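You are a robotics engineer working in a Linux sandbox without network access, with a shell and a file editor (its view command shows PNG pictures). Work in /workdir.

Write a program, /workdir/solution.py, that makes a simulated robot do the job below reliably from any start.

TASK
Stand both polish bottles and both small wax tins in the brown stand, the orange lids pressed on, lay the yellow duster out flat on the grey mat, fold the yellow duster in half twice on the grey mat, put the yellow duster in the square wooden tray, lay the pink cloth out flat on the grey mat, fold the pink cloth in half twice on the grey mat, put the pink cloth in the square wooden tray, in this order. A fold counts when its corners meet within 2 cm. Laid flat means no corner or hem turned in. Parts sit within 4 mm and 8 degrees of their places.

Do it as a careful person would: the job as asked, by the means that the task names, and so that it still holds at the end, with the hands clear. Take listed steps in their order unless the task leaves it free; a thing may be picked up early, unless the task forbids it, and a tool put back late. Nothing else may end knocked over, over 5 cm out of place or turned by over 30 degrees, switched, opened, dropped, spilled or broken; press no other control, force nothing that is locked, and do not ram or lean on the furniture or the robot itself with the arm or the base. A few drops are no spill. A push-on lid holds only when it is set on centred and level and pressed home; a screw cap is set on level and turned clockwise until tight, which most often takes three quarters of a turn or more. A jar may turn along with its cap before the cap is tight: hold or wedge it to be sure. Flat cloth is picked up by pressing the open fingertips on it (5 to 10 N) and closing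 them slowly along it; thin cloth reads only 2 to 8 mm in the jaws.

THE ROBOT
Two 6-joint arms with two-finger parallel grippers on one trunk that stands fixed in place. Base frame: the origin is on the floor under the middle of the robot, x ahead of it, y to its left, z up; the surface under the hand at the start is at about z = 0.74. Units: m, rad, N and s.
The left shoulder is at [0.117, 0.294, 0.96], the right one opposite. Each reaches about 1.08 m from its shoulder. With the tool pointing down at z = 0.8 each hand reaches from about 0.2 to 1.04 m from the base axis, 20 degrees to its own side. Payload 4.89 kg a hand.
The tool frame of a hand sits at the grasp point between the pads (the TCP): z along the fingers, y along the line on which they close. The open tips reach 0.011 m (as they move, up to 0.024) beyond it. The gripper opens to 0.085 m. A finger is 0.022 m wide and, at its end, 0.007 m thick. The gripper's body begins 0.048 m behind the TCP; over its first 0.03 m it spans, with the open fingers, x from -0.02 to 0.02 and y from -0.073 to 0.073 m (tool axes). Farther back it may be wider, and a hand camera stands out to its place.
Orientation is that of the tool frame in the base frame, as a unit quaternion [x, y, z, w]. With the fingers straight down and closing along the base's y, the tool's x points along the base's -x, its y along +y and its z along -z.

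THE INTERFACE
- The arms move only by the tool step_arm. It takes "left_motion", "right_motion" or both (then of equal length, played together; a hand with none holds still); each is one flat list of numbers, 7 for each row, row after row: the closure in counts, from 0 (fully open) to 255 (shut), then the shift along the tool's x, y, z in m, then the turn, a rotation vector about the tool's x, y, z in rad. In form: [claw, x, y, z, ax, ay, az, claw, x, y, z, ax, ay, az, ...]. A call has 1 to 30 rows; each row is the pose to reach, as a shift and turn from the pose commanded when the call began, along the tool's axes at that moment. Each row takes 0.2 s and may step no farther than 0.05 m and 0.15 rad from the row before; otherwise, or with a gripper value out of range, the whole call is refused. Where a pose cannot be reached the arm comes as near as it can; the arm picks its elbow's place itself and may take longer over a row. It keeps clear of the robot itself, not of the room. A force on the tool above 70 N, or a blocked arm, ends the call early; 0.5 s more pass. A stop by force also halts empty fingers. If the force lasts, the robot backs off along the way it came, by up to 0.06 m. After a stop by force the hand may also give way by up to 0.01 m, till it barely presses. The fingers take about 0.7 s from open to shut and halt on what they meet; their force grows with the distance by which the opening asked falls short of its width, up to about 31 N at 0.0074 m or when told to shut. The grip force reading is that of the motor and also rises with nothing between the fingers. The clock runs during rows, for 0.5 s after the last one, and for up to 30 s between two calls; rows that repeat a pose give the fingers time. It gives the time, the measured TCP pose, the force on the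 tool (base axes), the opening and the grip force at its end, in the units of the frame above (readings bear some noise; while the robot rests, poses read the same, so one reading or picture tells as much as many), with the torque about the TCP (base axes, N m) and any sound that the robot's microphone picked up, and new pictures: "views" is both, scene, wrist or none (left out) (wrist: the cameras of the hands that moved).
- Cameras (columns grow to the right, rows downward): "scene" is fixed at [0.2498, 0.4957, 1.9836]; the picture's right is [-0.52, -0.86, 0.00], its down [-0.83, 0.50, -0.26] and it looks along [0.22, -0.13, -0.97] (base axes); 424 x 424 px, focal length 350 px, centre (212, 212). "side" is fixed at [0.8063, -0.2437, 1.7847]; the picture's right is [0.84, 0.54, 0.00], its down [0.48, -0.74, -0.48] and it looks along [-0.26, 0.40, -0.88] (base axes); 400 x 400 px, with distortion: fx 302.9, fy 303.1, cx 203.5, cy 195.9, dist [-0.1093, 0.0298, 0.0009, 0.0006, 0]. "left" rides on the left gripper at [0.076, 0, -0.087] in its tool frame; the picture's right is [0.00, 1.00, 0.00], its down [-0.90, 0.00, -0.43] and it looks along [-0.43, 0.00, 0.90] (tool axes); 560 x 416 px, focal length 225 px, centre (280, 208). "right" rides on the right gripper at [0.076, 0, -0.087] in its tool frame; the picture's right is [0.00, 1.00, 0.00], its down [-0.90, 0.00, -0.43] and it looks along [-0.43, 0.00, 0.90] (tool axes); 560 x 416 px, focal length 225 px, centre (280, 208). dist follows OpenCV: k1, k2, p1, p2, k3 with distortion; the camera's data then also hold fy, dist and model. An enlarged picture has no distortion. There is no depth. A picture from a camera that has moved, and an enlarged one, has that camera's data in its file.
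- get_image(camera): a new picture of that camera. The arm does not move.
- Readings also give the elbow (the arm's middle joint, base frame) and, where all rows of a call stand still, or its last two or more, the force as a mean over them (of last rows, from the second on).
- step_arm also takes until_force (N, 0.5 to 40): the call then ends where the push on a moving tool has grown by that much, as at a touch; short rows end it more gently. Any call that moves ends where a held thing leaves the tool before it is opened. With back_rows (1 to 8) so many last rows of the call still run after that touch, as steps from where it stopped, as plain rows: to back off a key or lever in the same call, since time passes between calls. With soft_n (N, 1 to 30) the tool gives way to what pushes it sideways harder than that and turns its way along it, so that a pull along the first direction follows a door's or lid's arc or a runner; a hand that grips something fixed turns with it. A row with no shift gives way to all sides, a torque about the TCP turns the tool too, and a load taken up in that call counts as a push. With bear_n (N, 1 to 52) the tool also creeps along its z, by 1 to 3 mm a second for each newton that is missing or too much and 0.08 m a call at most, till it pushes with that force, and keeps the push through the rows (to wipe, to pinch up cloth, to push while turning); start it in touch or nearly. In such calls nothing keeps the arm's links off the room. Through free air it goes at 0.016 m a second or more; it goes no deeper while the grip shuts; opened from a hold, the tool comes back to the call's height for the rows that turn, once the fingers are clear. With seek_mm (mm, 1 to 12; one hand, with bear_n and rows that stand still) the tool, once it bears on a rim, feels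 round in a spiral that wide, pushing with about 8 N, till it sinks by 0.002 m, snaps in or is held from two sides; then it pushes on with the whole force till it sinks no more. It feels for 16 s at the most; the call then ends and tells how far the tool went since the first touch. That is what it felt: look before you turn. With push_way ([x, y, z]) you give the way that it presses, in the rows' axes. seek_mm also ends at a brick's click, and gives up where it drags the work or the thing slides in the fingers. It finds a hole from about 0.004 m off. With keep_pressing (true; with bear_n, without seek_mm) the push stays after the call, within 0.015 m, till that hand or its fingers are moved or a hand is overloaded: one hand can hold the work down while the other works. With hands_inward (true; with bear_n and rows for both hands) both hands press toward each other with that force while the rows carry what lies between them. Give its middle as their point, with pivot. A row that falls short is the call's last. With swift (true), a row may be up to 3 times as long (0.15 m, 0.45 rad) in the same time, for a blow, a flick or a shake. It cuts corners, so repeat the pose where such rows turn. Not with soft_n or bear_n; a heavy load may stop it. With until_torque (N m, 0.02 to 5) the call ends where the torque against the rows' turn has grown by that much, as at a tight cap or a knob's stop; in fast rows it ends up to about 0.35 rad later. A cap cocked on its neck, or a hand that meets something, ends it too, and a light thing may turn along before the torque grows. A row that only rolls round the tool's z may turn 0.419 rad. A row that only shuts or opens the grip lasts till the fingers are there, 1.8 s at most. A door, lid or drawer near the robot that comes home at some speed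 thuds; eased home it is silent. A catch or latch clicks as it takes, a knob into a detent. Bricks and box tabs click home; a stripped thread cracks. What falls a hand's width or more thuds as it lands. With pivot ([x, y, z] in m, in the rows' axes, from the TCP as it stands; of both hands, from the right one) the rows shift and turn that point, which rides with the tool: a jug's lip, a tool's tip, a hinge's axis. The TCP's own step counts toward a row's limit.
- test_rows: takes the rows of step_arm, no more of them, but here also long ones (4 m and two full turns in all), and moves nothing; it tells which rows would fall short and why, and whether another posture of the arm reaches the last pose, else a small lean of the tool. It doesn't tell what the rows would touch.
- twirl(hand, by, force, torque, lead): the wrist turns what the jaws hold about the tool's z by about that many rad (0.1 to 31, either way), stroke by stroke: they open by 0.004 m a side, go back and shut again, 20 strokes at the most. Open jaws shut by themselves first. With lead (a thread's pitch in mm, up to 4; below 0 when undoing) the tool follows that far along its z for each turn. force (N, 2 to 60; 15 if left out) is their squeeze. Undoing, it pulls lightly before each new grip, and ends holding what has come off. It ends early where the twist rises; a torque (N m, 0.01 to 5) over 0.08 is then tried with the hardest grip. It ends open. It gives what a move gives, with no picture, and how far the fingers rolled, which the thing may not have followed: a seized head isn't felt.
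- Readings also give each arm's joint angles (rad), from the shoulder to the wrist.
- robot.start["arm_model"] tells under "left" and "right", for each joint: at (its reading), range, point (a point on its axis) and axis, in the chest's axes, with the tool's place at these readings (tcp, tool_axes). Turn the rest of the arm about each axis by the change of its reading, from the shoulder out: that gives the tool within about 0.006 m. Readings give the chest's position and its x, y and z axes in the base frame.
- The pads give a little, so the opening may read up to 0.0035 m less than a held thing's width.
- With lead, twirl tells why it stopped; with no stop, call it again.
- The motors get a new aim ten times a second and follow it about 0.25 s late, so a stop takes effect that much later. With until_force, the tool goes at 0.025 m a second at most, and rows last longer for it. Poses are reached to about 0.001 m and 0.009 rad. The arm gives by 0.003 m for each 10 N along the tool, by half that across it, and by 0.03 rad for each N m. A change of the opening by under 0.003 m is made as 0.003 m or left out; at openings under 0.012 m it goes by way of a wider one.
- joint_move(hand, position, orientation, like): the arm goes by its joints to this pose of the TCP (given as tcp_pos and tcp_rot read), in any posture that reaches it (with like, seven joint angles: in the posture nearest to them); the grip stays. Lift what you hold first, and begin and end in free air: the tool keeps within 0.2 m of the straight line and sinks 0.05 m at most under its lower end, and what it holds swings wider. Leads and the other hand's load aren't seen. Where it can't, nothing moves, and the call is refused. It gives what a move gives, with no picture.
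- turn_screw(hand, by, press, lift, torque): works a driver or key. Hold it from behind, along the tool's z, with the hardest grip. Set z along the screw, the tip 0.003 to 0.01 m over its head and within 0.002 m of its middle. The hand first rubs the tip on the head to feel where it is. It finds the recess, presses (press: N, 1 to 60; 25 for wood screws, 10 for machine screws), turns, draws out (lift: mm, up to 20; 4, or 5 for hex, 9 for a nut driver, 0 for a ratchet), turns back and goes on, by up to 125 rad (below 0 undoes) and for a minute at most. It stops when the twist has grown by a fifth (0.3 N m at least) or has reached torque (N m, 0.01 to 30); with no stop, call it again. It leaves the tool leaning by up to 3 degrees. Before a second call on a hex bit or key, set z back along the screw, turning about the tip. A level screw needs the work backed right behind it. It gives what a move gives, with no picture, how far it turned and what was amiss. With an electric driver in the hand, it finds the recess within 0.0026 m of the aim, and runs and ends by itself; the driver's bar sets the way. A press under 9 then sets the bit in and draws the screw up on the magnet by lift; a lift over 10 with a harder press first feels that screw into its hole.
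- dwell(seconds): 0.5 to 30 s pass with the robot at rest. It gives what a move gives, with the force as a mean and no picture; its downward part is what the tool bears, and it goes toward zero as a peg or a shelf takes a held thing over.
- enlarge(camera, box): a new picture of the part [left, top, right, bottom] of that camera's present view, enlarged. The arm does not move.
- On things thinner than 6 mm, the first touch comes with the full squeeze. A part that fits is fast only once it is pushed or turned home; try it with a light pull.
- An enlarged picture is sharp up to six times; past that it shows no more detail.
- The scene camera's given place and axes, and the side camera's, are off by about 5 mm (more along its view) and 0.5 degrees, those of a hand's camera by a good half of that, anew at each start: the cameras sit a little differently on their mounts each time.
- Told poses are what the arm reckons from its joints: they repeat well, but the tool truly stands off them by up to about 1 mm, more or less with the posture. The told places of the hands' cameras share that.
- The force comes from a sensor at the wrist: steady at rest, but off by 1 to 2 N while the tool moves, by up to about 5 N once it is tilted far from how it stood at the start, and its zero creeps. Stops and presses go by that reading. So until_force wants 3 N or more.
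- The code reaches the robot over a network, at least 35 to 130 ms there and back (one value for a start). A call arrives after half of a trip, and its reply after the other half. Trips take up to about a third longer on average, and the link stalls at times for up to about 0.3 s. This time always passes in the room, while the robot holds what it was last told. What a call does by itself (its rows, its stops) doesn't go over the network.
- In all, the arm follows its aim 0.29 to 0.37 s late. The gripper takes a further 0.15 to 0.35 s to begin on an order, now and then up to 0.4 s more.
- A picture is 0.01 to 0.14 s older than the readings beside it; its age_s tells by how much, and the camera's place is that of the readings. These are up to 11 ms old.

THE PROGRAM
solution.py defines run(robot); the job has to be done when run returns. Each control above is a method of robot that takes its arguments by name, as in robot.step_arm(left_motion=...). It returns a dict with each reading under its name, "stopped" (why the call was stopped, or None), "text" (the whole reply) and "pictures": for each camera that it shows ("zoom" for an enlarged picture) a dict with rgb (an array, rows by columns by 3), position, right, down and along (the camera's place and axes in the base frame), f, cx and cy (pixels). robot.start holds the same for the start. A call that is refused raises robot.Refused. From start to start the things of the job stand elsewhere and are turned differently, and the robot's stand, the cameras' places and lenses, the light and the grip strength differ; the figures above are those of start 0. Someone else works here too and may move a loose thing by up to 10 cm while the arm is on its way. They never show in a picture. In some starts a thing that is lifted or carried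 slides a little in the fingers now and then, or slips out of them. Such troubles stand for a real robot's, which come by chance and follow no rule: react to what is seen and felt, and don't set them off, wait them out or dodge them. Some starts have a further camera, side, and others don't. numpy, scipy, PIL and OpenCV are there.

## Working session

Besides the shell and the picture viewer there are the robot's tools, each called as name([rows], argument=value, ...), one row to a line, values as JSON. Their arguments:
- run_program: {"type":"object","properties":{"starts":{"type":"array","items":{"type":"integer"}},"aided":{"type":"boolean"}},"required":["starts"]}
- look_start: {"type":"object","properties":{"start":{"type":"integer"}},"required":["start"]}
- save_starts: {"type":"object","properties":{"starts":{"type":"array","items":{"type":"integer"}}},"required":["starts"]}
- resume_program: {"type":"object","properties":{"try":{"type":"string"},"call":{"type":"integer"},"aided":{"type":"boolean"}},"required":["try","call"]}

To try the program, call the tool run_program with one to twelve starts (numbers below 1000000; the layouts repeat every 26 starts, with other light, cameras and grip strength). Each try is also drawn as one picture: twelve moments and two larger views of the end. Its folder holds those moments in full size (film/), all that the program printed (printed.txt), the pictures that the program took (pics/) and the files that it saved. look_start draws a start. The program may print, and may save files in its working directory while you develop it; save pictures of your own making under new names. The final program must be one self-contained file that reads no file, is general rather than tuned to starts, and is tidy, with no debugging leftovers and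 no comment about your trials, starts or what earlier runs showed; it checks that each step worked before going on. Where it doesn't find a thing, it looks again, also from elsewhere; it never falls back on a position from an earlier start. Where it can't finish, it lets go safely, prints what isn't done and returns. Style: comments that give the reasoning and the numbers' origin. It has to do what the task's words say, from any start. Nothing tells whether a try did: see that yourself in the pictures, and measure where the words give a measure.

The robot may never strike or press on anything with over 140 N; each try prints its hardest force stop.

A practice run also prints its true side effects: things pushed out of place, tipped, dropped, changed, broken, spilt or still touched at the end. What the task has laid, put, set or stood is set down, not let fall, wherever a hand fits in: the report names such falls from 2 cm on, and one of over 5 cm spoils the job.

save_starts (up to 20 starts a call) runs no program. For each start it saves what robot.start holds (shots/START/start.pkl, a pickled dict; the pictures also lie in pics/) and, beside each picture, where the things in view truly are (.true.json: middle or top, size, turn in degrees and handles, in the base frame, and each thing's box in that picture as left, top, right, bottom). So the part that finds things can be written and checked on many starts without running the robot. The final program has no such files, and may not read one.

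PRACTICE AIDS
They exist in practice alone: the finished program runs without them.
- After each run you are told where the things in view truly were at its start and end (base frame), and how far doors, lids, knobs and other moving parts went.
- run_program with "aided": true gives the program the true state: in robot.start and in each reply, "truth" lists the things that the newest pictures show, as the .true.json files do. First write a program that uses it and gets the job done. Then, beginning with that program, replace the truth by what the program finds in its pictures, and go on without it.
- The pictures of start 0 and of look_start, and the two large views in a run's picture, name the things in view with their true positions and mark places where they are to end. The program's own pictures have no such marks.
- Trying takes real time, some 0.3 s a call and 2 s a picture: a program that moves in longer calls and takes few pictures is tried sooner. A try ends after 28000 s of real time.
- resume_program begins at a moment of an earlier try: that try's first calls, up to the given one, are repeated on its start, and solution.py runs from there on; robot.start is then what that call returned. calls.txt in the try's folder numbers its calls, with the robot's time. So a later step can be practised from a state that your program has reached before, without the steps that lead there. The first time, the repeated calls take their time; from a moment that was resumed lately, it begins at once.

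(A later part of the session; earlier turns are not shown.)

```bash
cd /workdir && cat src/50_scan.py; cat exp/e9.py; cat exp/f1.py; cat tmp/go.sh; cat tmp/lv.py
```

```text
# ---------------------------------------------------------------------------------------------
# Seeing a cloth: its outline and its height, from several views of one hand camera
# ---------------------------------------------------------------------------------------------
@dataclass(frozen=True)
class Fabric:
    name: str

    def colour(self, red, blue, light):
        """By log colour ratios against the mat. Where the pink one's stripes cross it is nearly
        neutral, but twice as bright as the mat."""
        if self is YELLOW:
            return (blue < -0.55) & (red > 0.03) & (red < -0.45 * blue)
        return (red > np.where(light > 0.45, 0.035, 0.11)) & (blue > -0.085)


YELLOW, PINK = Fabric('yellow duster'), Fabric('pink cloth')
SHORT, LONG = 0.293, 0.315      # the sides of either cloth, measured in pictures of it lying flat
STEP = 0.002        # spacing of the points of an outline


def sweep_heights(views, cloths, grid, levels):
    """For each cell the level on which the views' fine textures agree best, and how well.

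    The cloth's edge and its shadow would drown the weave, so the texture is taken apart from them.
    """
    grains = []
    for view, cloth in zip(views, cloths):
        sizes = np.array([0.00078, 0.0033]) * view.lens[0, 0] / (view.place[2] - levels[0])     # the weave's, in pixels
        grains.append((view.grain(cloth, *sizes) + view.grain(~cloth, *sizes)) * view.free())
    scores = []
    for z in levels:
        maps = [grid.draw(view, grain, z) for view, grain in zip(views, grains)]
        joint, apart = sum(maps) ** 2, sum(m * m for m in maps)
        ratios = [cv2.GaussianBlur(joint, (0, 0), window) / (cv2.GaussianBlur(apart, (0, 0), window) + 0.05)
                  for window in np.array([0.0025, 0.006]) / grid.cell]
        scores.append((sum(ratios) / 2 - 1) / (len(views) - 1))
    scores = np.array(scores)
    best = np.clip(scores.argmax(axis=0), 1, len(levels) - 2)
    samples = [np.take_along_axis(scores, (best + k)[None], 0)[0] for k in (-1, 0, 1)]
    return np.interp(best + peak_shift(*samples), np.arange(len(levels)), levels), samples[1]


def largest_patch(mask):
    """The largest connected part of a mask, with its holes filled, and its contour in cells."""
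    mask = cv2.morphologyEx(mask.astype(np.uint8), cv2.MORPH_OPEN, np.ones((3, 3), np.uint8))
    contours = cv2.findContours(mask, cv2.RETR_EXTERNAL, cv2.CHAIN_APPROX_NONE)[0]
    if not contours:
        raise Trouble('the cloth is not in view')
    contour = max(contours, key=cv2.contourArea)
    return cv2.drawContours(np.zeros_like(mask), [contour], 0, 1, -1) > 0, contour[:, 0]


@dataclass
class Corner:
    """A tip of the outline. merit, 0 to 1, tells how much it looks like a bare corner of the cloth."""
    index: int
    xy: np.ndarray
    arms: tuple     # the ways that the outline takes from here, forward and backward
    angle: float
    merit: float


def crossing(a, b):
    """Where two lines meet, each given as a point and a direction."""
    normals = np.array([across(a[1]), across(b[1])])
    return np.linalg.lstsq(normals, [normals[0] @ a[0], normals[1] @ b[0]], rcond=None)[0]


class Hem:
    """One of the four sides of a cloth that lies more or less open, or of a folded one."""

    def __init__(self, points, rim):
        self.points, self.rim = points, rim
        core = np.float32(points[len(points) // 8:-(len(points) // 8)] * 1000)
        line = cv2.fitLine(core, cv2.DIST_L1, 0, 0.01, 0.01).ravel().astype(float)
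        self.along = line[:2] * np.sign(line[:2] @ (points[-1] - points[0]))
        self.inward = across(self.along)
        self.line = (line[2:] / 1000, self.along)

    def join(self, before, after):
        """Its ends are where its line meets those of its neighbours."""
        self.ends = np.array([crossing(before.line, self.line), crossing(self.line, after.line)])
        self.length = dist(*self.ends)
        self.middle = self.ends.mean(axis=0)

    def at(self, run):
        """The point of the outline that far along from the first end."""
        return self.points[np.argmin(np.abs((self.points - self.ends[0]) @ self.along - run))]


class Scan:
    """The cloth as it lies. The outline runs anticlockwise; rim is the height just inside it."""

    def __init__(self, views, grey, fabric, centre, half, floor=MAT_Z):
        self.views, self.grey, self.fabric = views, grey, fabric
        self.grid = grid = Grid(centre, half, 0.001)
        levels = floor + np.r_[np.arange(-0.006, 0.03, 0.001), np.arange(0.03, 0.07, 0.0015)]
        cloths = [cv2.morphologyEx(fabric.colour(*view.chroma(grey)).astype(np.uint8), cv2.MORPH_CLOSE,
                                   np.ones((3, 3), np.uint8)) > 0 for view in views]
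        z, self.trust = sweep_heights(views, cloths, grid, levels)
        z = cv2.medianBlur(z.astype(np.float32), 5)
        seen = [grid.draw(view, view.free(), z) for view in views]
        votes = sum(s * grid.draw(view, np.float32(cloth), z) for view, cloth, s in zip(views, cloths, seen))
        self.mask, contour = largest_patch(cv2.GaussianBlur(votes / np.maximum(sum(seen), 1), (0, 0), 1) > 0.55)
        self.photo = grid.draw(views[0], views[0].rgb, z)  # dev
        self.area = self.mask.sum() * grid.cell ** 2
        self.middle = grid.points()[self.mask].mean(axis=0)
        self.height = z - self.ground(z, floor)
        self.trace(contour)
        self.corners = self.find_corners()

    def ground(self, z, floor):
        """The bare surface round the cloth as the cameras see it, so that their errors cancel."""
        gap = cv2.distanceTransform((~self.mask).astype(np.uint8), cv2.DIST_L2, 3) * self.grid.cell
        bare = (gap > 0.012) & (gap < 0.05) & (self.trust > 0.5) & (np.abs(z - floor) < 0.005)
        if bare.sum() < 2000:
            return floor
        terms = np.dstack([self.grid.points() - self.middle, np.ones(z.shape)])
        fit = least_squares(lambda c: terms[bare][::7] @ c - z[bare][::7], [0, 0, floor], loss='cauchy', f_scale=0.001)
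        return terms @ fit.x

    def trace(self, contour):
        line = self.grid.xy(contour[::-1] if cv2.contourArea(contour, oriented=True) < 0 else contour)
        line = sum(np.roll(line, k, axis=0) for k in range(-2, 3)) / 5
        line = np.vstack([line, line[:1]])
        run = np.r_[0, np.cumsum(np.linalg.norm(np.diff(line, axis=0), axis=1))]
        marks = np.arange(0, run[-1] - STEP / 2, STEP)
        self.outline = np.column_stack([np.interp(marks, run, line[:, k]) for k in (0, 1)])
        chord = np.roll(self.outline, -4, axis=0) - np.roll(self.outline, 4, axis=0)
        self.inward = across(chord.T).T / np.linalg.norm(chord, axis=1, keepdims=True)
        self.rim, self.band = self.inside(0.004, 0.012), self.inside(0.008, 0.024)

    def inside(self, near, far):
        """For each point of the outline, the cloth's height between two distances inward."""
        heights = np.median([self.grid.read(self.height, self.outline + depth * self.inward)
                             for depth in np.linspace(near, far, 5)], axis=0)
        return np.median([np.roll(heights, k) for k in range(-3, 4)], axis=0)

    def stretch(self, start, count, values=None):
        """count points of the outline (or their values) from start on; backward if count < 0."""
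        values = self.outline if values is None else values
        return values[(start + np.sign(count) * np.arange(abs(count))) % len(values)]

    def find_corners(self):
        ahead, behind = (np.roll(self.outline, -k, axis=0) - self.outline for k in (9, -9))
        angles = (bearing(behind.T) - bearing(ahead.T)) % (2 * np.pi)
        least = np.min([np.roll(angles, k) for k in range(-8, 9)], axis=0)
        corners = []
        for index in np.flatnonzero((angles == least) & (angles < 2.5)):
            arms, wobble, lines = [], 0, []
            for sense in (1, -1):
                points = self.stretch(index + 3 * sense, 15 * sense)
                arm = unit(points[-4:].mean(axis=0) - points[:4].mean(axis=0))
                wobble = max(wobble, np.ptp(points @ across(arm)))
                arms.append(arm)
                lines.append((points.mean(axis=0), arm))
            angle = (bearing(arms[1]) - bearing(arms[0])) % (2 * np.pi)
            meet = crossing(*lines)
            blunt = dist(meet, self.outline[index])
            rim = np.percentile(self.stretch(index - 14, 29, self.rim), 80)
            # A bare corner is square, sharp, straight-sided and lies low; a fold stands over 10 mm high.
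            doubt = np.array([(abs(angle - np.pi / 2) - 0.12) / 0.3, (blunt - 0.004) / 0.005,
                              (wobble - 0.002) / 0.004, (rim - 0.004) / 0.005])
            merit = float(np.exp(-np.sum(np.maximum(doubt, 0) ** 2)))
            corners.append(Corner(index, meet if blunt < 0.005 else self.outline[index], tuple(arms), angle, merit))
        return corners

    @cached_property
    def hems(self):
        """The outline cut into four, anticlockwise, at its farthest points along the diagonals."""
        tilt = np.radians(cv2.minAreaRect(np.float32(self.outline * 1000))[2])
        cuts = [int(np.argmax(self.outline @ way(tilt + (k + 0.5) * np.pi / 2))) for k in range(4)]
        counts = np.maximum((np.roll(cuts, -1) - cuts) % len(self.outline), 12) + 1
        hems = [Hem(self.stretch(cut, n), self.stretch(cut, n, self.rim)) for cut, n in zip(cuts, counts)]
        for k, hem in enumerate(hems):
            hem.join(hems[k - 1], hems[(k + 1) % 4])
        return hems

    def lack(self, corner):
        """How far the outline stays from a point where there should be a corner."""
        return np.linalg.norm(self.outline - corner, axis=1).min()

    def peak(self, near, radius):
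        """The cloth's greatest height round a point, bar the highest tenth, which may be noise."""
        inside = self.mask & (np.linalg.norm(self.grid.points() - near, axis=2) < radius) & (self.trust > 0.3)
        return np.percentile(self.height[inside], 90) if inside.any() else 0.0

    def picture(self, truth=None, marks=()):  # dev
        a = self.photo[:, :, ::-1].copy()  # dev
        b = cv2.applyColorMap(np.clip((self.height + 0.002) / 0.024 * 255, 0, 255).astype('u1'), cv2.COLORMAP_TURBO)  # dev
        b[~self.mask] //= 3  # dev
        px = lambda p: tuple(int(round(x)) for x in self.grid.cells(np.array(p)[:2]))  # dev
        for p, r in zip(self.outline, self.rim):  # dev
            cv2.circle(a, px(p), 0, (0, 255, 0) if r < 0.005 else (255, 255, 0) if r < 0.008 else (0, 0, 255), -1)  # dev
        for c in self.corners:  # dev
            cv2.putText(a, '%d' % (c.merit * 99), px(c.xy), 0, 0.45, (255, 255, 255), 1)  # dev
        for i, p in enumerate(truth['own_corners'] if truth else []):  # dev
            cv2.circle(b, px(p), 5, (255, 255, 255), 1); cv2.putText(b, '%d' % i, px(np.array(p)[:2] + 0.005), 0, 0.45, (255, 255, 255), 1)  # dev
        for p, d in marks:  # dev
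            cv2.line(a, px(p - d), px(p + d), (255, 0, 0), 2)  # dev
        pad = lambda m: cv2.copyMakeBorder(m, *[max(0, x) for n in m.shape[:2] for x in ((520 - n) // 2, 520 - n - (520 - n) // 2)], 0)[:520, :520]  # dev
        return np.vstack([pad(a), pad(b)])  # dev


@dataclass
class Flaw:
    """A place where a flat cloth would reach, and how far inward of it the cloth really begins."""
    xy: np.ndarray
    inward: np.ndarray
    depth: float
    offset: np.ndarray      # from the cloth's middle

    def among(self, treated):
        """Whether it has been treated before and has not got much better since."""
        same = [old for old in treated if old.inward @ self.inward > 0.8 and dist(old.offset, self.offset) < 0.06]
        return bool(same) and self.depth > min(old.depth for old in same) - 0.009


class Sheet:
    """The rectangle that the cloth would cover if all of it lay flat.

    Where the cloth is short, either of two opposite sides could be the one that is turned in. A
    true hem lies lower than a fold, and a side that has been ironed in vain is likelier a true hem.
    """

    def __init__(self, scan, ironed=()):
        self.scan = scan
        trust = 1 / (1 + (np.maximum(scan.band, 0) / 0.007) ** 2)
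        trust *= 1 + 0.35 * np.any([scan.inward @ flaw.inward > 0.9 for flaw in ironed], axis=0)
        best = -np.inf
        sides = np.array([SHORT, LONG])
        for hem, half, anchor in itertools.product(scan.hems, (sides / 2, sides[::-1] / 2), np.ndindex(2, 2)):
            axes = np.array([hem.along, hem.inward])
            local = scan.outline @ axes.T
            low, high = np.percentile(local, [6, 94], axis=0)
            middle = np.where(anchor, high - half, low + half)
            out = (np.abs(local - middle) - half).max(axis=1)
            score = trust @ np.exp(-(out / 0.004) ** 2) - 2 * np.sum(out > 0.007)
            if score > best:
                best, self.axes, self.half, self.middle, self.beyond = score, axes, half, middle @ axes, out.max()

    def clip(self, xy, margin):
        return self.middle + np.clip(self.axes @ (xy - self.middle), margin - self.half, self.half - margin) @ self.axes

    def flaws(self, ironed):
        """Deepest first, 7 cm apart. A corner that is turned in is short by 14 mm or more, a hem
        by 20 mm. One that has been ironed may still curl up, and be short by up to 15 mm."""
        runs = np.linspace(-1, 1, 13)
        spots = {(a, b) for run in runs for end in (-1, 1) for a, b in ((run, end), (end, run))}
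        found = []
        for spot in sorted(spots):
            xy = self.middle + (self.half * spot) @ self.axes
            edge = self.scan.outline[np.argmin(np.linalg.norm(self.scan.outline - xy, axis=1))]
            flaw = Flaw(xy, unit(edge - xy), dist(edge, xy), xy - self.middle)
            limit = 0.0155 if any(dist(old.offset, flaw.offset) < 0.05 for old in ironed) else 0.012
            if flaw.depth > limit and not self.scan.grid.read(self.scan.mask, xy):
                found.append(flaw)
        flaws = []
        for flaw in sorted(found, key=lambda flaw: -flaw.depth):
            if all(dist(flaw.xy + flaw.depth * flaw.inward, other.xy + other.depth * other.inward) > 0.07 for other in flaws):
                flaws.append(flaw)
        return flaws


def run(robot):
    L = Lab(robot, PKL, YELLOW, (0.575, 0.385)); rig, hands, c = L.rig, L.hands, L.c
    V.update(P)
    def truth(h=LEFT):
        im = rig.look(h, [170, 110, 390, 273]).rgb[:, :, ::-1]
        cv2.imwrite('snap_%02d.png' % L.n, im); L.n += 1
        return np.array(next(t for t in rig.truth if t['name'] == c.fabric.name)['own_corners'])
    def tell(tag, plan, both=False):
        H = list(plan.starts)
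        if both: truth(H[0])
        t = truth(H[-1])
        mid = np.mean([hands.tips(h)[:3] for h in H], axis=0)
        d = t[:, None] - t
        note('@', tag, rig.state['time'], [rig.gap(h) for h in H], [rig.state[h + '_grip_force'] for h in H], [round(float(hands.tips(h)[2]), 4) for h in H], ((t - mid) @ np.array([[*plan.pull, 0], [*across(plan.pull), 0], [0, 0, 1]]).T * 1000).round().astype(int).tolist(), round(np.linalg.norm(d[..., :2], axis=2).max() * 1000), round(np.linalg.norm(d, axis=2).max() * 1000))
    op, cl = np.array((0.5735, 0.3068)), np.array((0.580, 0.4618))
    closed = unit(cl - op); ax = -across(closed)
    gap, force = P['gap'], P['force']
    off = P.get('off', 0) * ax
    grips = [Grip(cl - P['ic'] * closed + off, ax, gap, force), Grip(op + P['io'] * closed + off, ax, gap, force)]
    plan = hands.easiest((hc, p) for hc, p in c.hangs_by_two(grips, 0.128, dist(grips[0].xy, grips[1].xy), (0.11,), tip=P['tip']) if p.pull[0] < -0.5)
    note(P)
    hands.hover(plan, gap); hands.press(plan.starts, force)
    rig.move({h: [np.r_[rig.pose(h), g] for g in np.linspace(gap, P['stop'], 7)[1:]] for h in HANDS}, bear_n=force, despite_loss=True)
    if P.get('soft'):
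        rig.move({h: rig.pose(h) for h in HANDS}, hold=5, bear_n=P['soft'], despite_loss=True)
    tell('tent', plan, True)
    if P.get('ease'):
        rig.move({h: raised(rig.pose(h), P['ease']) for h in HANDS}, hold=1, despite_loss=True)
        rig.set_gap(HANDS, 0.0, hold=1, despite_loss=True)
    else:
        rig.set_gap(HANDS, 0.0, hold=1, despite_loss=True, bear_n=P.get('soft', force))
    tell('shut', plan, True)
    hands.go({h: [raised(hands.tips(h), z) for z in (0.004, 0.008, 0.012, 0.025)] for h in HANDS})
    hands.go(plan.up, 0.035); tell('up', plan)
    hands.go({h: plan.down[h][:3] for h in HANDS}, 0.015)
    hands.go({h: plan.down[h][3:] for h in HANDS}, 0.03); tell('laid', plan)
    rig.set_gap(HANDS, 0.04, despite_loss=True); rig.withdraw(HANDS, 0.07)


def run(robot):
    L = Lab(robot, PKL, YELLOW, (0.577, 0.364)); rig, hands, c = L.rig, L.hands, L.c
    V.update(P)
    def truth(h=LEFT):
        im = rig.look(h, [110, 20, 450, 272]).rgb[:, :, ::-1]
        cv2.imwrite('snap_%02d.png' % L.n, im); L.n += 1
        return np.array(next(t for t in rig.truth if t['name'] == c.fabric.name)['own_corners'])
    def tell(tag, plan):
        H = list(plan.starts); t = truth(H[-1])
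        mid = np.mean([hands.tips(h)[:3] for h in H], axis=0)
        d = t[:, None] - t
        note('@', tag, rig.state['time'], [rig.gap(h) for h in H], [rig.state[h + '_grip_force'] for h in H], ((t - mid) @ np.array([[*plan.pull, 0], [*across(plan.pull), 0], [0, 0, 1]]).T * 1000).round().astype(int).tolist(), round(np.linalg.norm(d[..., :2], axis=2).max() * 1000), round(np.linalg.norm(d, axis=2).max() * 1000))
    def finish(plan):
        H = list(plan.starts)
        hands.go(plan.up, 0.035); tell('up', plan)
        hands.go({h: plan.down[h][:3] for h in H}, 0.015)
        hands.go({h: plan.down[h][3:] for h in H}, 0.03); tell('laid', plan)
        rig.set_gap(H, 0.04, despite_loss=True); rig.withdraw(H, 0.07)
        c.place = np.mean([p[-1][:2] for p in plan.down.values()], axis=0) - 0.08 * plan.pull
        return c.scan()
    scan = c.scan(); ridge, closed = way(np.pi), way(np.pi / 2); note(P)
    for kind, tip, drag in P['then']:
        k, j = c.side(scan, ridge), c.side(scan, closed)
        R, C = scan.hems[k], scan.hems[j]
        ridge, closed = -R.inward, -C.inward
        hem = R if kind == 'ridge' else C
        grip = Grip(hem.at(hem.length / 2) + P.get('inset', 0.013) * hem.inward, hem.inward, P.get('gap', 0.042), P.get('force', 10))
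        length = ((scan.outline - hem.middle) @ hem.inward).max() - 0.015
        plan = hands.easiest((o[0] + abs(o[1].turn), o[1]) for h in HANDS for pull in way(np.arange(8) * np.pi / 4).T for o in hands.hangs({h: grip}, length, 0, c.line(pull, length, drag), pull, drag, tip=tip) if not o[1].leads(grip.inward))
        note('REHANG', kind, tip, list(plan.starts), plan.pull.round(2), round(plan.turn, 2), round(length, 3))
        hands.pinch(plan); tell('lifted', plan)
        scan = finish(plan)
        ridge, closed = way(bearing(ridge) + plan.turn), way(bearing(closed) + plan.turn)
#!/bin/bash
# go.sh exp/x.py "dict(...)"
cd /workdir; (cat $1; echo "P = $2") > tmp/x.py; python3 tmp/mkd.py ${3:-024_start29} tmp/x.py
import sys,glob,cv2,numpy as np
d=glob.glob('runs/%s_*'%sys.argv[1])[0]; n=int(sys.argv[2]) if len(sys.argv)>2 else 6
T=[]
for f in sorted(glob.glob(d+'/snap_*.png')): T.append((f[-6:-4],cv2.resize(cv2.imread(f),(270,200),interpolation=cv2.INTER_AREA)))
for f in sorted(glob.glob(d+'/scan_*.png')):
    im=cv2.imread(f)
    for y in (0,520): T.append((f[-7:-4],im[y+160:y+360,125:395] if len(sys.argv)<4 else cv2.resize(im[y+60:y+460,:],(270,200),interpolation=cv2.INTER_AREA)))
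rows=[]
for i in range(0,len(T),n):
    r=[]
    for name,im in T[i:i+n]:
        im=im.copy(); cv2.putText(im,name,(2,12),0,0.45,(255,255,255),1); r.append(im)
    r+=[np.zeros_like(r[0])]*(n-len(r)); rows.append(np.hstack(r))
cv2.imwrite('tmp/m.png',np.vstack(rows))
```

```bash
cd /workdir && cat tmp/mkd.py; ls exp tmp | head -150; cat exp/lab.py 2>/dev/null; cat tmp/t50.py; cat tmp/t22.py; cat tmp/fake.py
```

```text
"""mkd.py run_dir exp/x.py : builds solution.py from src + lab + rig data + x"""
import sys,subprocess,pickle,base64
raw=open(f'runs/{sys.argv[1]}/rig.pkl','rb').read()
open('tmp/rigdata.py','w').write('\nimport base64\nPKL = base64.b64decode(%r)\n'%base64.b64encode(raw))
subprocess.run(['./build.sh','exp/lab.py','tmp/rigdata.py',sys.argv[2]])
exp:
base.py
c1.py
c2.py
c3.py
d1.py
d2.py
d3.py
d4.py
e1.py
e2.py
e3.py
e4.py
e5.py
e6.py
e7.py
e8.py
e9.py
f1.py
lab.py
q.py
s1.py
s2.py
s3.py

tmp:
a.txt
b.txt
col.py
ed.py
err.py
f2.py
f3.py
f4.py
f5.py
fake.py
flat0.pkl
flat1.pkl
go.sh
hc.pkl
lay.py
ld.py
log.txt
ls.py
lv.py
m.png
m1.png
m2.py
mkd.py
mont.py
mv.py
plot.py
rigdata.py
runs
sn.py
sol.py
st.py
summ.py
sv.py
t1.py
t10.py
t11.py
t2.py
t20.py
t21.py
t22.py
t3.py
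t30.py
t31.py
t32.py
t33.py
t4.py
t40.py
t41.py
t42.py
t43.py
t5.py
t50.py
t6.py
t7.py
t8.py
t9.py
v3.py
v8.py
walls.py
x.py
zc.py


class Lab:
    """Experiments from a resumed state, with one hand watching from the side."""
    def __init__(self, robot, pkl, fabric, place):
        self.rig = rig = Rig(robot)
        rig.mount, rig.grey, rig.mat = pickle.loads(pkl)
        rig.corner = rig.mat + WALLS
        for h in HANDS: rig.opening[h] = min(JAW, rig.gap(h))
        st = rig.mat + [-0.015, -0.411]
        rig.keep_clear_of('stand', st, way(np.pi / 2), STAND_HALF, SEAT[LID] + LID.height)
        rig.keep_clear_of('bottles', st + [0, -0.07], way(np.pi / 2), (0.05, 0.02), SEAT[BOTTLE] + BOTTLE.height)
        self.hands = Hands(rig); self.tray = Tray(rig); self.tray.along = way(np.pi / 2)
        self.c = Cloth(rig, self.hands, self.tray, fabric); self.c.place = np.array(place)
        self.n = 0; self.eye = None

    def watch(self, hand, xy, d, far=0.2):
        self.eye, self.at = hand, np.r_[xy, MAT_Z + 0.02]
        psi = heading(hand, xy - far * d)
        q = pose(xy - far * d, 0.80, psi + wrap(bearing(d) - psi), 0.35 * d)
        try:
            self.rig.travel({hand: q}, JAW, floor=0.86)
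        except Trouble as e:
            note('no watch', e)

    def snap(self, tag, half=0.07, at=None):
        rig, h = self.rig, self.eye
        if h is None: return
        axes = rig.axes(h)
        local = ((self.at if at is None else at) - rig.state[h + '_tcp_pos'] - axes @ CAMERA_AT) @ (axes @ CAMERA_AXES.T)
        u, v = 225 * local[:2] / local[2] + [280, 208]; r = 225 * half / local[2]
        box = [max(u - r, 0), max(v - 0.74 * r, 0), min(u + r, 559), min(v + 0.74 * r, 415)]
        im = rig.look(h, box).rgb[::-1, ::-1, ::-1].copy()
        t = next((t for t in rig.truth or [] if t['name'] == self.c.fabric.name), None)
        cv2.putText(im, tag, (5, 20), 0, 0.7, (255, 255, 255), 2)
        cv2.imwrite('snap_%02d.png' % self.n, im); self.n += 1
        c = t and np.array(t['own_corners'])
        note('snap', tag, rig.state['time'], [(round(rig.gap(x), 4), self.hands.tips(x)[:3].round(4), rig.force(x)) for x in HANDS if x != h][0], t and ((c - c[0] * [1, 1, 0] - [0, 0, MAT_Z]) * 1000).round().astype(int).tolist())

    def pinch(self, hand, grip, yaw, force=6, snaps=True):
        rig, hands = self.rig, self.hands
        q = pose(grip.xy, MAT_Z, yaw, grip.tilt * grip.inward)
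        rig.travel({hand: within_reach(hand, raised(q, 0.06), TIPS)}, grip.gap, floor=0.86)
        hands.go({hand: raised(q, 0.035)})
        hands.press({hand: q}, force)
        if snaps: self.snap('pressed')
        shares = np.linspace(0, 1, int(grip.gap / 0.004) + 1)[1:]
        base = rig.pose(hand)
        for part in np.array_split(shares, 2 if snaps else 1):
            rig.move({hand: [np.r_[shifted(at_height(base, rig.pose(hand)[2]), t * (grip.held - grip.xy)), (1 - t) * grip.gap] for t in part]}, bear_n=force)
            if snaps: self.snap('closing')
        hands.go({hand: [raised(hands.tips(hand), z) for z in (0.004, 0.008, 0.012, 0.025)]})
        self.snap('lifted')

    def release(self, hand, pull, gap=0.014, back=0.045):
        rig, hands = self.rig, self.hands
        self.snap('laid')
        rig.move({hand: raised(rig.pose(hand), 0.004)}, gap, despite_loss=True)
        self.snap('opened')
        q = rig.pose(hand)
        rig.move({hand: [shifted(raised(q, 0.004), back * pull), shifted(raised(q, 0.03), (back + 0.02) * pull)]}, step=0.008, despite_loss=True)
        self.snap('gone')
        rig.withdraw([hand], 0.08)
        self.snap('later')

    def eyes(self, tag, hands=HANDS):
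        for h in hands:
            im = self.rig.look(h, [130, 90, 430, 312]).rgb[:, :, ::-1].copy()
            cv2.putText(im, tag + ' ' + h[0], (5, 20), 0, 0.7, (255, 255, 255), 2)
            cv2.imwrite('snap_%02d.png' % self.n, im); self.n += 1
        self.tell(tag)

    def tell(self, tag):
        rig = self.rig
        t = next((t for t in rig.truth or [] if t['name'] == self.c.fabric.name), None)
        c = t and np.array(t['own_corners'])
        note('snap', tag, rig.state['time'], [round(rig.gap(x), 4) for x in HANDS], t and ((c - c[0] * [1, 1, 0] - [0, 0, MAT_Z]) * 1000).round().astype(int).tolist())

    def halve(self, scan, points, along, length, bias, gap=0.036, only=None):
        """centre-lift by two points; the leading half is longer by 2*bias"""
        c = self.c
        def options():
            for sense in (1, -1):
                grips = [Grip(p - sense * bias * along, along, gap) for p in points]
                for handicap, plan in c.hangs_by_two(grips, length - 0.015, dist(*points), 0.08):
                    if way(bearing(plan.pull) - plan.turn) @ along * sense > 0 and (only is None or (plan.pull @ only > 0.9 and abs(plan.turn) < 0.7)):
                        yield handicap, plan
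        plan = self.hands.easiest(options())
        note('HALVE', plan.pull.round(2), round(plan.turn, 2), {h: q.round(3) for h, q in plan.starts.items()})
        c.show(scan, plan)
        return plan

    def do(self, plan, look=True, pinch=None):
        rig, hands, c = self.rig, self.hands, self.c
        hs = list(plan.starts)
        if pinch: pinch(plan)
        else: hands.pinch(plan)
        if look: self.eyes('lifted', hs)
        hands.go(plan.up, 0.03)
        if look: self.eyes('up', hs)
        hands.go(plan.down, 0.03)
        if look: self.eyes('laid', hs)
        rig.set_gap(hs, max(g.gap for g in plan.grips.values()), despite_loss=True)
        rig.withdraw(hs, 0.09)
        c.place = np.mean([p[-1][:2] for p in plan.down.values()], axis=0) - 0.075 * plan.pull

    def shut(self, plan, force=6):
        rig, hands = self.rig, self.hands
        gap = max(g.gap for g in plan.grips.values())
        hands.press(plan.starts, force)
        rig.move({h: [np.r_[shifted(rig.pose(h), t * (g.held - g.xy)), (1 - t) * gap] for t in (0.33, 0.67, 1)] for h, g in plan.grips.items()}, bear_n=force)
        hands.go({h: [raised(hands.tips(h), z) for z in (0.004, 0.008, 0.012, 0.025)] for h in plan.starts})

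    def carry(self, scan, grip, length, pull, centre, roll=0.0, side=None, eye=LEFT):
        """right hand alone; roll leans the tool about the closing line toward `side`"""
        rig, hands, c = self.rig, self.hands, self.c
        drag = 0.06
        plan = hands.easiest(hands.hangs({RIGHT: grip}, length, 0, centre - (length / 2 + drag) * pull, pull, drag))
        note('CARRY', plan.pull.round(2), round(plan.turn, 2), plan.starts[RIGHT].round(3), plan.down[RIGHT][-1].round(3))
        c.show(scan, plan)
        hands.hover(plan, grip.gap)
        hands.press(plan.starts, 6); self.eyes('pressed', [RIGHT])
        self.shut(plan); self.eyes('lifted', [RIGHT])
        hands.go(plan.up, 0.03); self.eyes('up', [RIGHT])
        self.far_eye('up', hands.tips(RIGHT)[:3] - [0, 0, 0.08])
        hands.go(plan.down, 0.03); self.eyes('laid', [RIGHT])
        rig.set_gap([RIGHT], grip.gap, despite_loss=True)
        rig.withdraw([RIGHT], 0.09)
        c.place = centre

    def far_eye(self, tag, at, hand=LEFT):
        rig = self.rig
        d = unit(at[:2] - rig.pose(hand)[:2])
        psi = heading(hand, at[:2] - 0.26 * d)
        try:
            rig.travel({hand: within_reach(hand, pose(at[:2] - 0.26 * d, 0.84, psi + wrap(bearing(d) - psi), 0.9 * d))}, JAW, floor=0.86)
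        except Trouble as e:
            note('no watch', e); return
        self.eye = hand
        self.snap(tag, 0.15, at)
        rig.travel({hand: rig.park(hand)}, JAW)
from fake import *
sol.note=lambda *a: None
for s in map(int,sys.argv[1:]):
    mat=matof(s); rig=rig_for(mat); h=Hands(rig); c=Cloth(rig,h,Tray(rig),PINK); out=[]
    T=time.time()
    for name,span,length,L in (('f1',0.265,0.14,None),('f2',0.10,0.128,None)):
        for ax in (way(0),way(np.pi/2)):
            grips=[Grip(c.site+k*span/2*across(ax),ax,0.046) for k in (1,-1)]
            res=''
            for k in (2,1,3,0):
                best=None
                for tip in (1.15,0.9,0.65,0.0):
                    pl=[(hc,p) for hc,p in c.hangs_by_two(grips,length,span,(0.11,),tip=tip) if p.pull@way(k*np.pi/2)>0.9]
                    p=h.easiest(pl)
                    if p: best='%.2f(%.1f)'%(tip,h.strain(p)); break
                res+=' %s:%s'%('+x +y -x -y'.split()[k],best)
            out.append('%s close %s%s'%(name,'xy'[int(ax[1]>0.5)],res))
    print(s,mat.round(2),c.site.round(2),'%.0fs'%(time.time()-T)); print('   '+'\n   '.join(out))
from fake import *
import traceback
out=[]
sol.note=lambda *a: out.append(' '.join(map(str,a))) if not str(a[0]).startswith(('  bear','  shut','  lifted','  laid','  ironed','  stretch','  !!')) else None
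class P: pass
for s in map(int,sys.argv[1:]):
    mat=matof(s); print('==',s,mat)
    for rep in range(1):
        rig=rig_for(mat); tray=Tray(rig); tray.middle,tray.along=mat+[0.18,-0.415],way(1.5)
        tray.find=lambda: rig.travel({LEFT: rig.park(LEFT), RIGHT: rig.vantage(RIGHT, tray.middle, 0.42, heading(RIGHT, tray.middle))}, JAW, hold=2)
        tray.seen_in=lambda *a: False
        v=P(); v.picture=None; rig.look=lambda *a: v; rig.grey={RIGHT:0}; rig.truth=[]
        h=Hands(rig); h.chance=np.random.default_rng(s)
        c=Cloth(rig,h,tray,PINK); out.clear(); T=time.time()
        try:
            sc=synth(c.site,0.292,0.313,0.05)
            c.fold_once(sc)
            y=bearing(c.open_side); sc=synth(c.place,0.148,0.30,y)
            c.fold_again(sc)
            sc=synth(c.place,0.148,0.15,bearing(c.ridge_side))
            out.append('onmat %s %s'%(c.on_mat(sc.outline),(c.place-mat).round(2)))
            c.stow(sc)
        except Trouble as e: out.append('TROUBLE %s'%e)
        except Exception: traceback.print_exc()
        print('  ',' | '.join(x.strip().replace('array','') for x in out),'%.1fs'%(time.time()-T))
import sys,pickle,time,glob; sys.path.insert(0,'tmp')
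from sol import *
import sol
from summ import things
class FakeRobot:
    class Refused(Exception): pass
    def __init__(s):
        s.p={LEFT:np.array([0.45,0.5,1.05]),RIGHT:np.array([0.5,-0.3,1.05])}
        s.R={h:DOWN.copy() for h in HANDS}; s.yaw={h:0.0 for h in HANDS}; s.g={h:JAW for h in HANDS}; s.t=0; s.calls=0; s.trace=[]
        s.start=s.read(None)
    def read(s,stopped):
        d=dict(time=round(s.t,1),text='',stopped=stopped)
        for h in HANDS:
            d[h+'_tcp_pos']=list(s.p[h]); d[h+'_tcp_rot']=list(Rotation.from_matrix(s.R[h]).as_quat())
            d[h+'_wrist_force']=[0,0,0]; d[h+'_finger_gap']=max(s.g[h],0.002); d[h+'_grip_force']=0
            d[h+'_joint angles']=[0]*6+[SIDE[h]*(s.yaw[h]-heading(h,s.p[h]))]
        return d
    def step_arm(s,left_motion=None,right_motion=None,until_force=None,bear_n=None,**o):
        m={h:np.reshape(x,(-1,7)) for h,x in ((LEFT,left_motion),(RIGHT,right_motion)) if x is not None}
        n={len(x) for x in m.values()}; assert len(n)==1 and max(n)<=30
        p0={h:s.p[h].copy() for h in m}; R0={h:s.R[h].copy() for h in m}
        s.calls+=1; s.t+=0.6
        for i in range(max(n)):
            s.t+=0.2
            for h,rows in m.items():
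                p=p0[h]+R0[h]@rows[i,1:4]; R=R0[h]@Rotation.from_rotvec(rows[i,4:]).as_matrix()
                if dist(p,s.p[h])>0.05 or Rotation.from_matrix(R@s.R[h].T).magnitude()>0.15: raise s.Refused('step too long %s %s'%(dist(p,s.p[h]),Rotation.from_matrix(R@s.R[h].T).magnitude()))
                s.yaw[h]+=wrap(bearing(-R[:2,0])-s.yaw[h]); s.p[h]=p; s.R[h]=R; s.g[h]=JAW*(1-rows[i,0]/255)
                s.trace.append((h,p.copy(),s.yaw[h],s.g[h]))
            if until_force and any((s.p[h]+s.R[h][:,2]*tip_reach(s.g[h]))[2]<MAT_Z+0.002 for h in m): return s.read('the force has changed by as much as was asked')
        return s.read(None)
def load(f,shift=None):
    d=pickle.load(open(f'runs/{f}.pkl','rb')); fab=YELLOW if d['name'][0]=='y' else PINK
    views=[dict(p) for p in d['views']]; c=np.array(d['centre'])
    if shift is not None:
        for p in views: p['position']=np.array(p['position'])+np.r_[shift,0]
        c=c+shift
    return Scan([View(p,d['mount']) for p in views],d['grey'],fab,c,d.get('half',0.26),d.get('floor',MAT_Z)),d
def matof(s): return np.array([k[1] for k in things(s) if k[0]=='grey mat'][0][:2])
def rig_for(mat):
    rig=Rig(FakeRobot()); rig.mat=mat; rig.corner=mat+WALLS
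    st=mat+[-0.015,-0.411]
    rig.keep_clear_of('stand', st, way(np.pi / 2), STAND_HALF, SEAT[LID] + LID.height)
    rig.keep_clear_of('bottles', st + [0, -0.07], way(np.pi / 2), (0.05, 0.02), SEAT[BOTTLE] + BOTTLE.height)
    rig.keep_clear_of('tray', mat+[0.18,-0.415], way(np.pi/2), TRAY_HALF, TRAY_RIM)
    rig.robot.p={h:rig.park(h)[:3] for h in HANDS}; rig.robot.R={h:frames(rig.park(h))[0] for h in HANDS}; rig.robot.yaw={h:rig.park(h)[3] for h in HANDS}
    rig.state=rig.robot.read(None)
    return rig
sol.note=lambda *a: print(*a) if not str(a[0]).startswith(('  bear','  shut','  lifted','  laid','  ironed','  stretch','  !!','  plans')) else None
Cloth.show=lambda *a: None
def synth(centre,a,b,yaw=0.0):
    sc=Scan.__new__(Scan); sc.grid=g=Grid(centre,0.26,0.001)
    d=g.points()-centre
    sc.mask,contour=largest_patch((np.abs(d@way(yaw))<a/2)&(np.abs(d@across(way(yaw)))<b/2))
    sc.height=np.where(sc.mask,0.0015,0).astype(np.float32); sc.trust=np.ones(sc.mask.shape); sc.area=a*b; sc.middle=np.array(centre)
    sc.trace(contour); sc.corners=sc.find_corners(); return sc
```

```bash
cd /workdir && for s in 106 114; do echo == $s; grep -n -m1 -B14 -A12 'fell short' runs/037_start$s/log.txt | cut -c1-260; done
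```

```text
== 106
117-  lifted 289.8 [(0.0028, 3.6)]
118-  laid 303.7 [0.0028]
119-scan y 2 322.0 565 area 0.0351 open 0.40 e1 139 e2 344 [0.03, 0.0, 0.0, 0.01, 0.29, 0.35, 0.02] [[0.532, 0.4, 0.743], [0.552, 0.606, 0.743], [0.581, 0.74, 0.763], [0.586, 0.498, 0.75]]
120-  flaws 0.012 [(0.175, -1), (0.144, -7), (0.12, -2), (0.073, -162), (0.04, 177), (0.031, -15), (0.019, 172)]
121-  plans 0 inf
122-  plans 60 2.47
123-PAIR 0.06 False 0.25 [-1.  0.] plain 0.44
124-  bear 332.5 [(0.7407, 4.06), (0.7427, 5.09)]
125-  shut 339.6 [(0.7421, 6.43, 0.0116), (0.7441, 7.67, 0.004)]
126-  lifted 341.9 [(0.0104, 23.3), (0.0028, 24.6)]
127-  stretch 349.9 0.28440853591128923 0.005591464088710804 [(array([-0.2, -2.1, -0.3]), 0.0104), (array([-1. ,  4.5,  0.2]), 0.0028)]
128-  laid 355.8 [0.0104, 0.0028]
129-  !! 363.6 ['right hand out of reach, approached as far as the arm can: row 2 (row 2: the arm would meet the other arm; short by 0.039 m and 0.0 rad)']
130-  !! 364.5 ['right hand out of reach, approached as far as the arm can: row 1 (row 1: the arm would meet the other arm; short by 0.036 m and 0.0 rad)']
131:TROUBLE a hand fell short of its pose
132-  !! 365.5 ['right hand out of reach, approached as far as the arm can: row 1 (row 1: the arm would meet the other arm; short by 0.036 m and 0.0 rad)']
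133-  !! 366.4 ['right hand out of reach, approached as far as the arm can: row 1 (row 1: the arm would meet the other arm; short by 0.036 m and 0.0 rad)']
134-TROUBLE a hand fell short of its pose
135-  !! 367.4 ['right hand out of reach, approached as far as the arm can: row 1 (row 1: the arm would meet the other arm; short by 0.036 m and 0.0 rad)']
136-  !! 368.3 ['right hand out of reach, approached as far as the arm can: row 1 (row 1: the arm would meet the other arm; short by 0.036 m and 0.0 rad)']
137-TROUBLE a hand fell short of its pose
138-  !! 369.3 ['right hand out of reach, approached as far as the arm can: row 1 (row 1: the arm would meet the other arm; short by 0.036 m and 0.0 rad)']
139-  !! 370.2 ['right hand out of reach, approached as far as the arm can: row 1 (row 1: the arm would meet the other arm; short by 0.036 m and 0.0 rad)']
140-TROUBLE a hand fell short of its pose
141-  !! 371.2 ['right hand out of reach, approached as far as the arm can: row 1 (row 1: the arm would meet the other arm; short by 0.036 m and 0.0 rad)']
142-  !! 372.1 ['right hand out of reach, approached as far as the arm can: row 1 (row 1: the arm would meet the other arm; short by 0.036 m and 0.0 rad)']
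143-TROUBLE a hand fell short of its pose
== 114
377-NUDGE [-0.045 -0.09 ]
378-  plans 10 0.35
379-scan y 32 1336.4 2816 area 0.0336 open 0.39 e1 251 e2 387 [0.0, 0.0, 0.0, 0.0, 0.0] [[0.497, 0.609, 0.743], [0.484, 0.355, 0.776], [0.623, 0.243, 0.743], [0.49, 0.358, 0.757]]
380-  flaws 0.014 [(0.205, 27), (0.127, 7), (0.12, 31), (0.1, -6), (0.077, -131), (0.042, 11), (0.037, -146)]
381-  plans 108 2.81
382-PAIR 0.12 False 0.14 [-1.  0.] plain 0.43
383-  bear 1348.0 [(0.7419, 4.86), (0.743, 4.02)]
384-  shut 1356.1 [(0.743, 6.27, 0.0016), (0.7442, 5.95, 0.004)]
385-  lifted 1357.5 [(0.0016, 38.8), (0.004, 35.8)]
386-  stretch 1363.5 0.13954128727382684 0.08492563247403576 [(array([-0.1, -3.1,  0.9]), 0.0016), (array([-0.3,  0.8, -1.7]), 0.004)]
387-  laid 1369.5 [0.0016, 0.0036]
388-  !! 1375.2 ['right hand out of reach, approached as far as the arm can: row 3 (row 3: the arm would meet the other arm; short by 0.004 m and 0.0 rad)']
389-  !! 1376.7 ['right hand out of reach, approached as far as the arm can: row 1 (row 1: the arm would meet the other arm; short by 0.037 m and 0.0 rad)']
390-  !! 1377.6 ['right hand out of reach, approached as far as the arm can: row 1 (row 1: the arm would meet the other arm; short by 0.034 m and 0.0 rad)']
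391:TROUBLE a hand fell short of its pose
392-  !! 1378.5 ['right hand out of reach, approached as far as the arm can: row 1 (row 1: the arm would meet the other arm; short by 0.036 m and 0.0 rad)']
393-  !! 1379.3 ['right hand out of reach, approached as far as the arm can: row 1 (row 1: the arm would meet the other arm; short by 0.036 m and 0.0 rad)']
394-TROUBLE a hand fell short of its pose
395-  !! 1380.2 ['right hand out of reach, approached as far as the arm can: row 1 (row 1: the arm would meet the other arm; short by 0.036 m and 0.0 rad)']
396-  !! 1381.1 ['right hand out of reach, approached as far as the arm can: row 1 (row 1: the arm would meet the other arm; short by 0.036 m and 0.0 rad)']
397-TROUBLE a hand fell short of its pose
398-  !! 1382.0 ['right hand out of reach, approached as far as the arm can: row 1 (row 1: the arm would meet the other arm; short by 0.036 m and 0.0 rad)']
399-  !! 1382.9 ['right hand out of reach, approached as far as the arm can: row 1 (row 1: the arm would meet the other arm; short by 0.036 m and 0.0 rad)']
400-TROUBLE a hand fell short of its pose
401-  !! 1383.7 ['right hand out of reach, approached as far as the arm can: row 1 (row 1: the arm would meet the other arm; short by 0.036 m and 0.0 rad)']
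402-  !! 1384.6 ['right hand out of reach, approached as far as the arm can: row 1 (row 1: the arm would meet the other arm; short by 0.036 m and 0.0 rad)']
403-TROUBLE a hand fell short of its pose
```

```bash
cd /workdir && head -3 runs/037_start106/calls.txt; grep -n -E ' 3(5[0-9]|6[0-5])\.[0-9]' runs/037_start106/calls.txt | cut -c1-220 | head -20; ls runs/037_start106 | head -20; ls runs/037_start106/film
```

```text
1 2.3 s step_arm
2 5.1 s step_arm
3 5.2 s get_image
201:201 355.8 s step_arm
202:202 357.4 s step_arm
203:203 360.4 s step_arm
204:204 361.7 s step_arm
205:205 363.6 s step_arm
206:206 364.5 s step_arm
207:207 365.5 s step_arm
cal_left.pkl
cal_right.pkl
calls.txt
film
film.png
log.txt
pics
printed.txt
rig.pkl
scan_y01.pkl
scan_y01.png
scan_y02.pkl
scan_y02.png
solution.py
00_0s.png
01_22s.png
02_46s.png
03_73s.png
04_98s.png
05_126s.png
06_151s.png
07_195s.png
08_246s.png
09_314s.png
10_388s.png
11_474s.png
```

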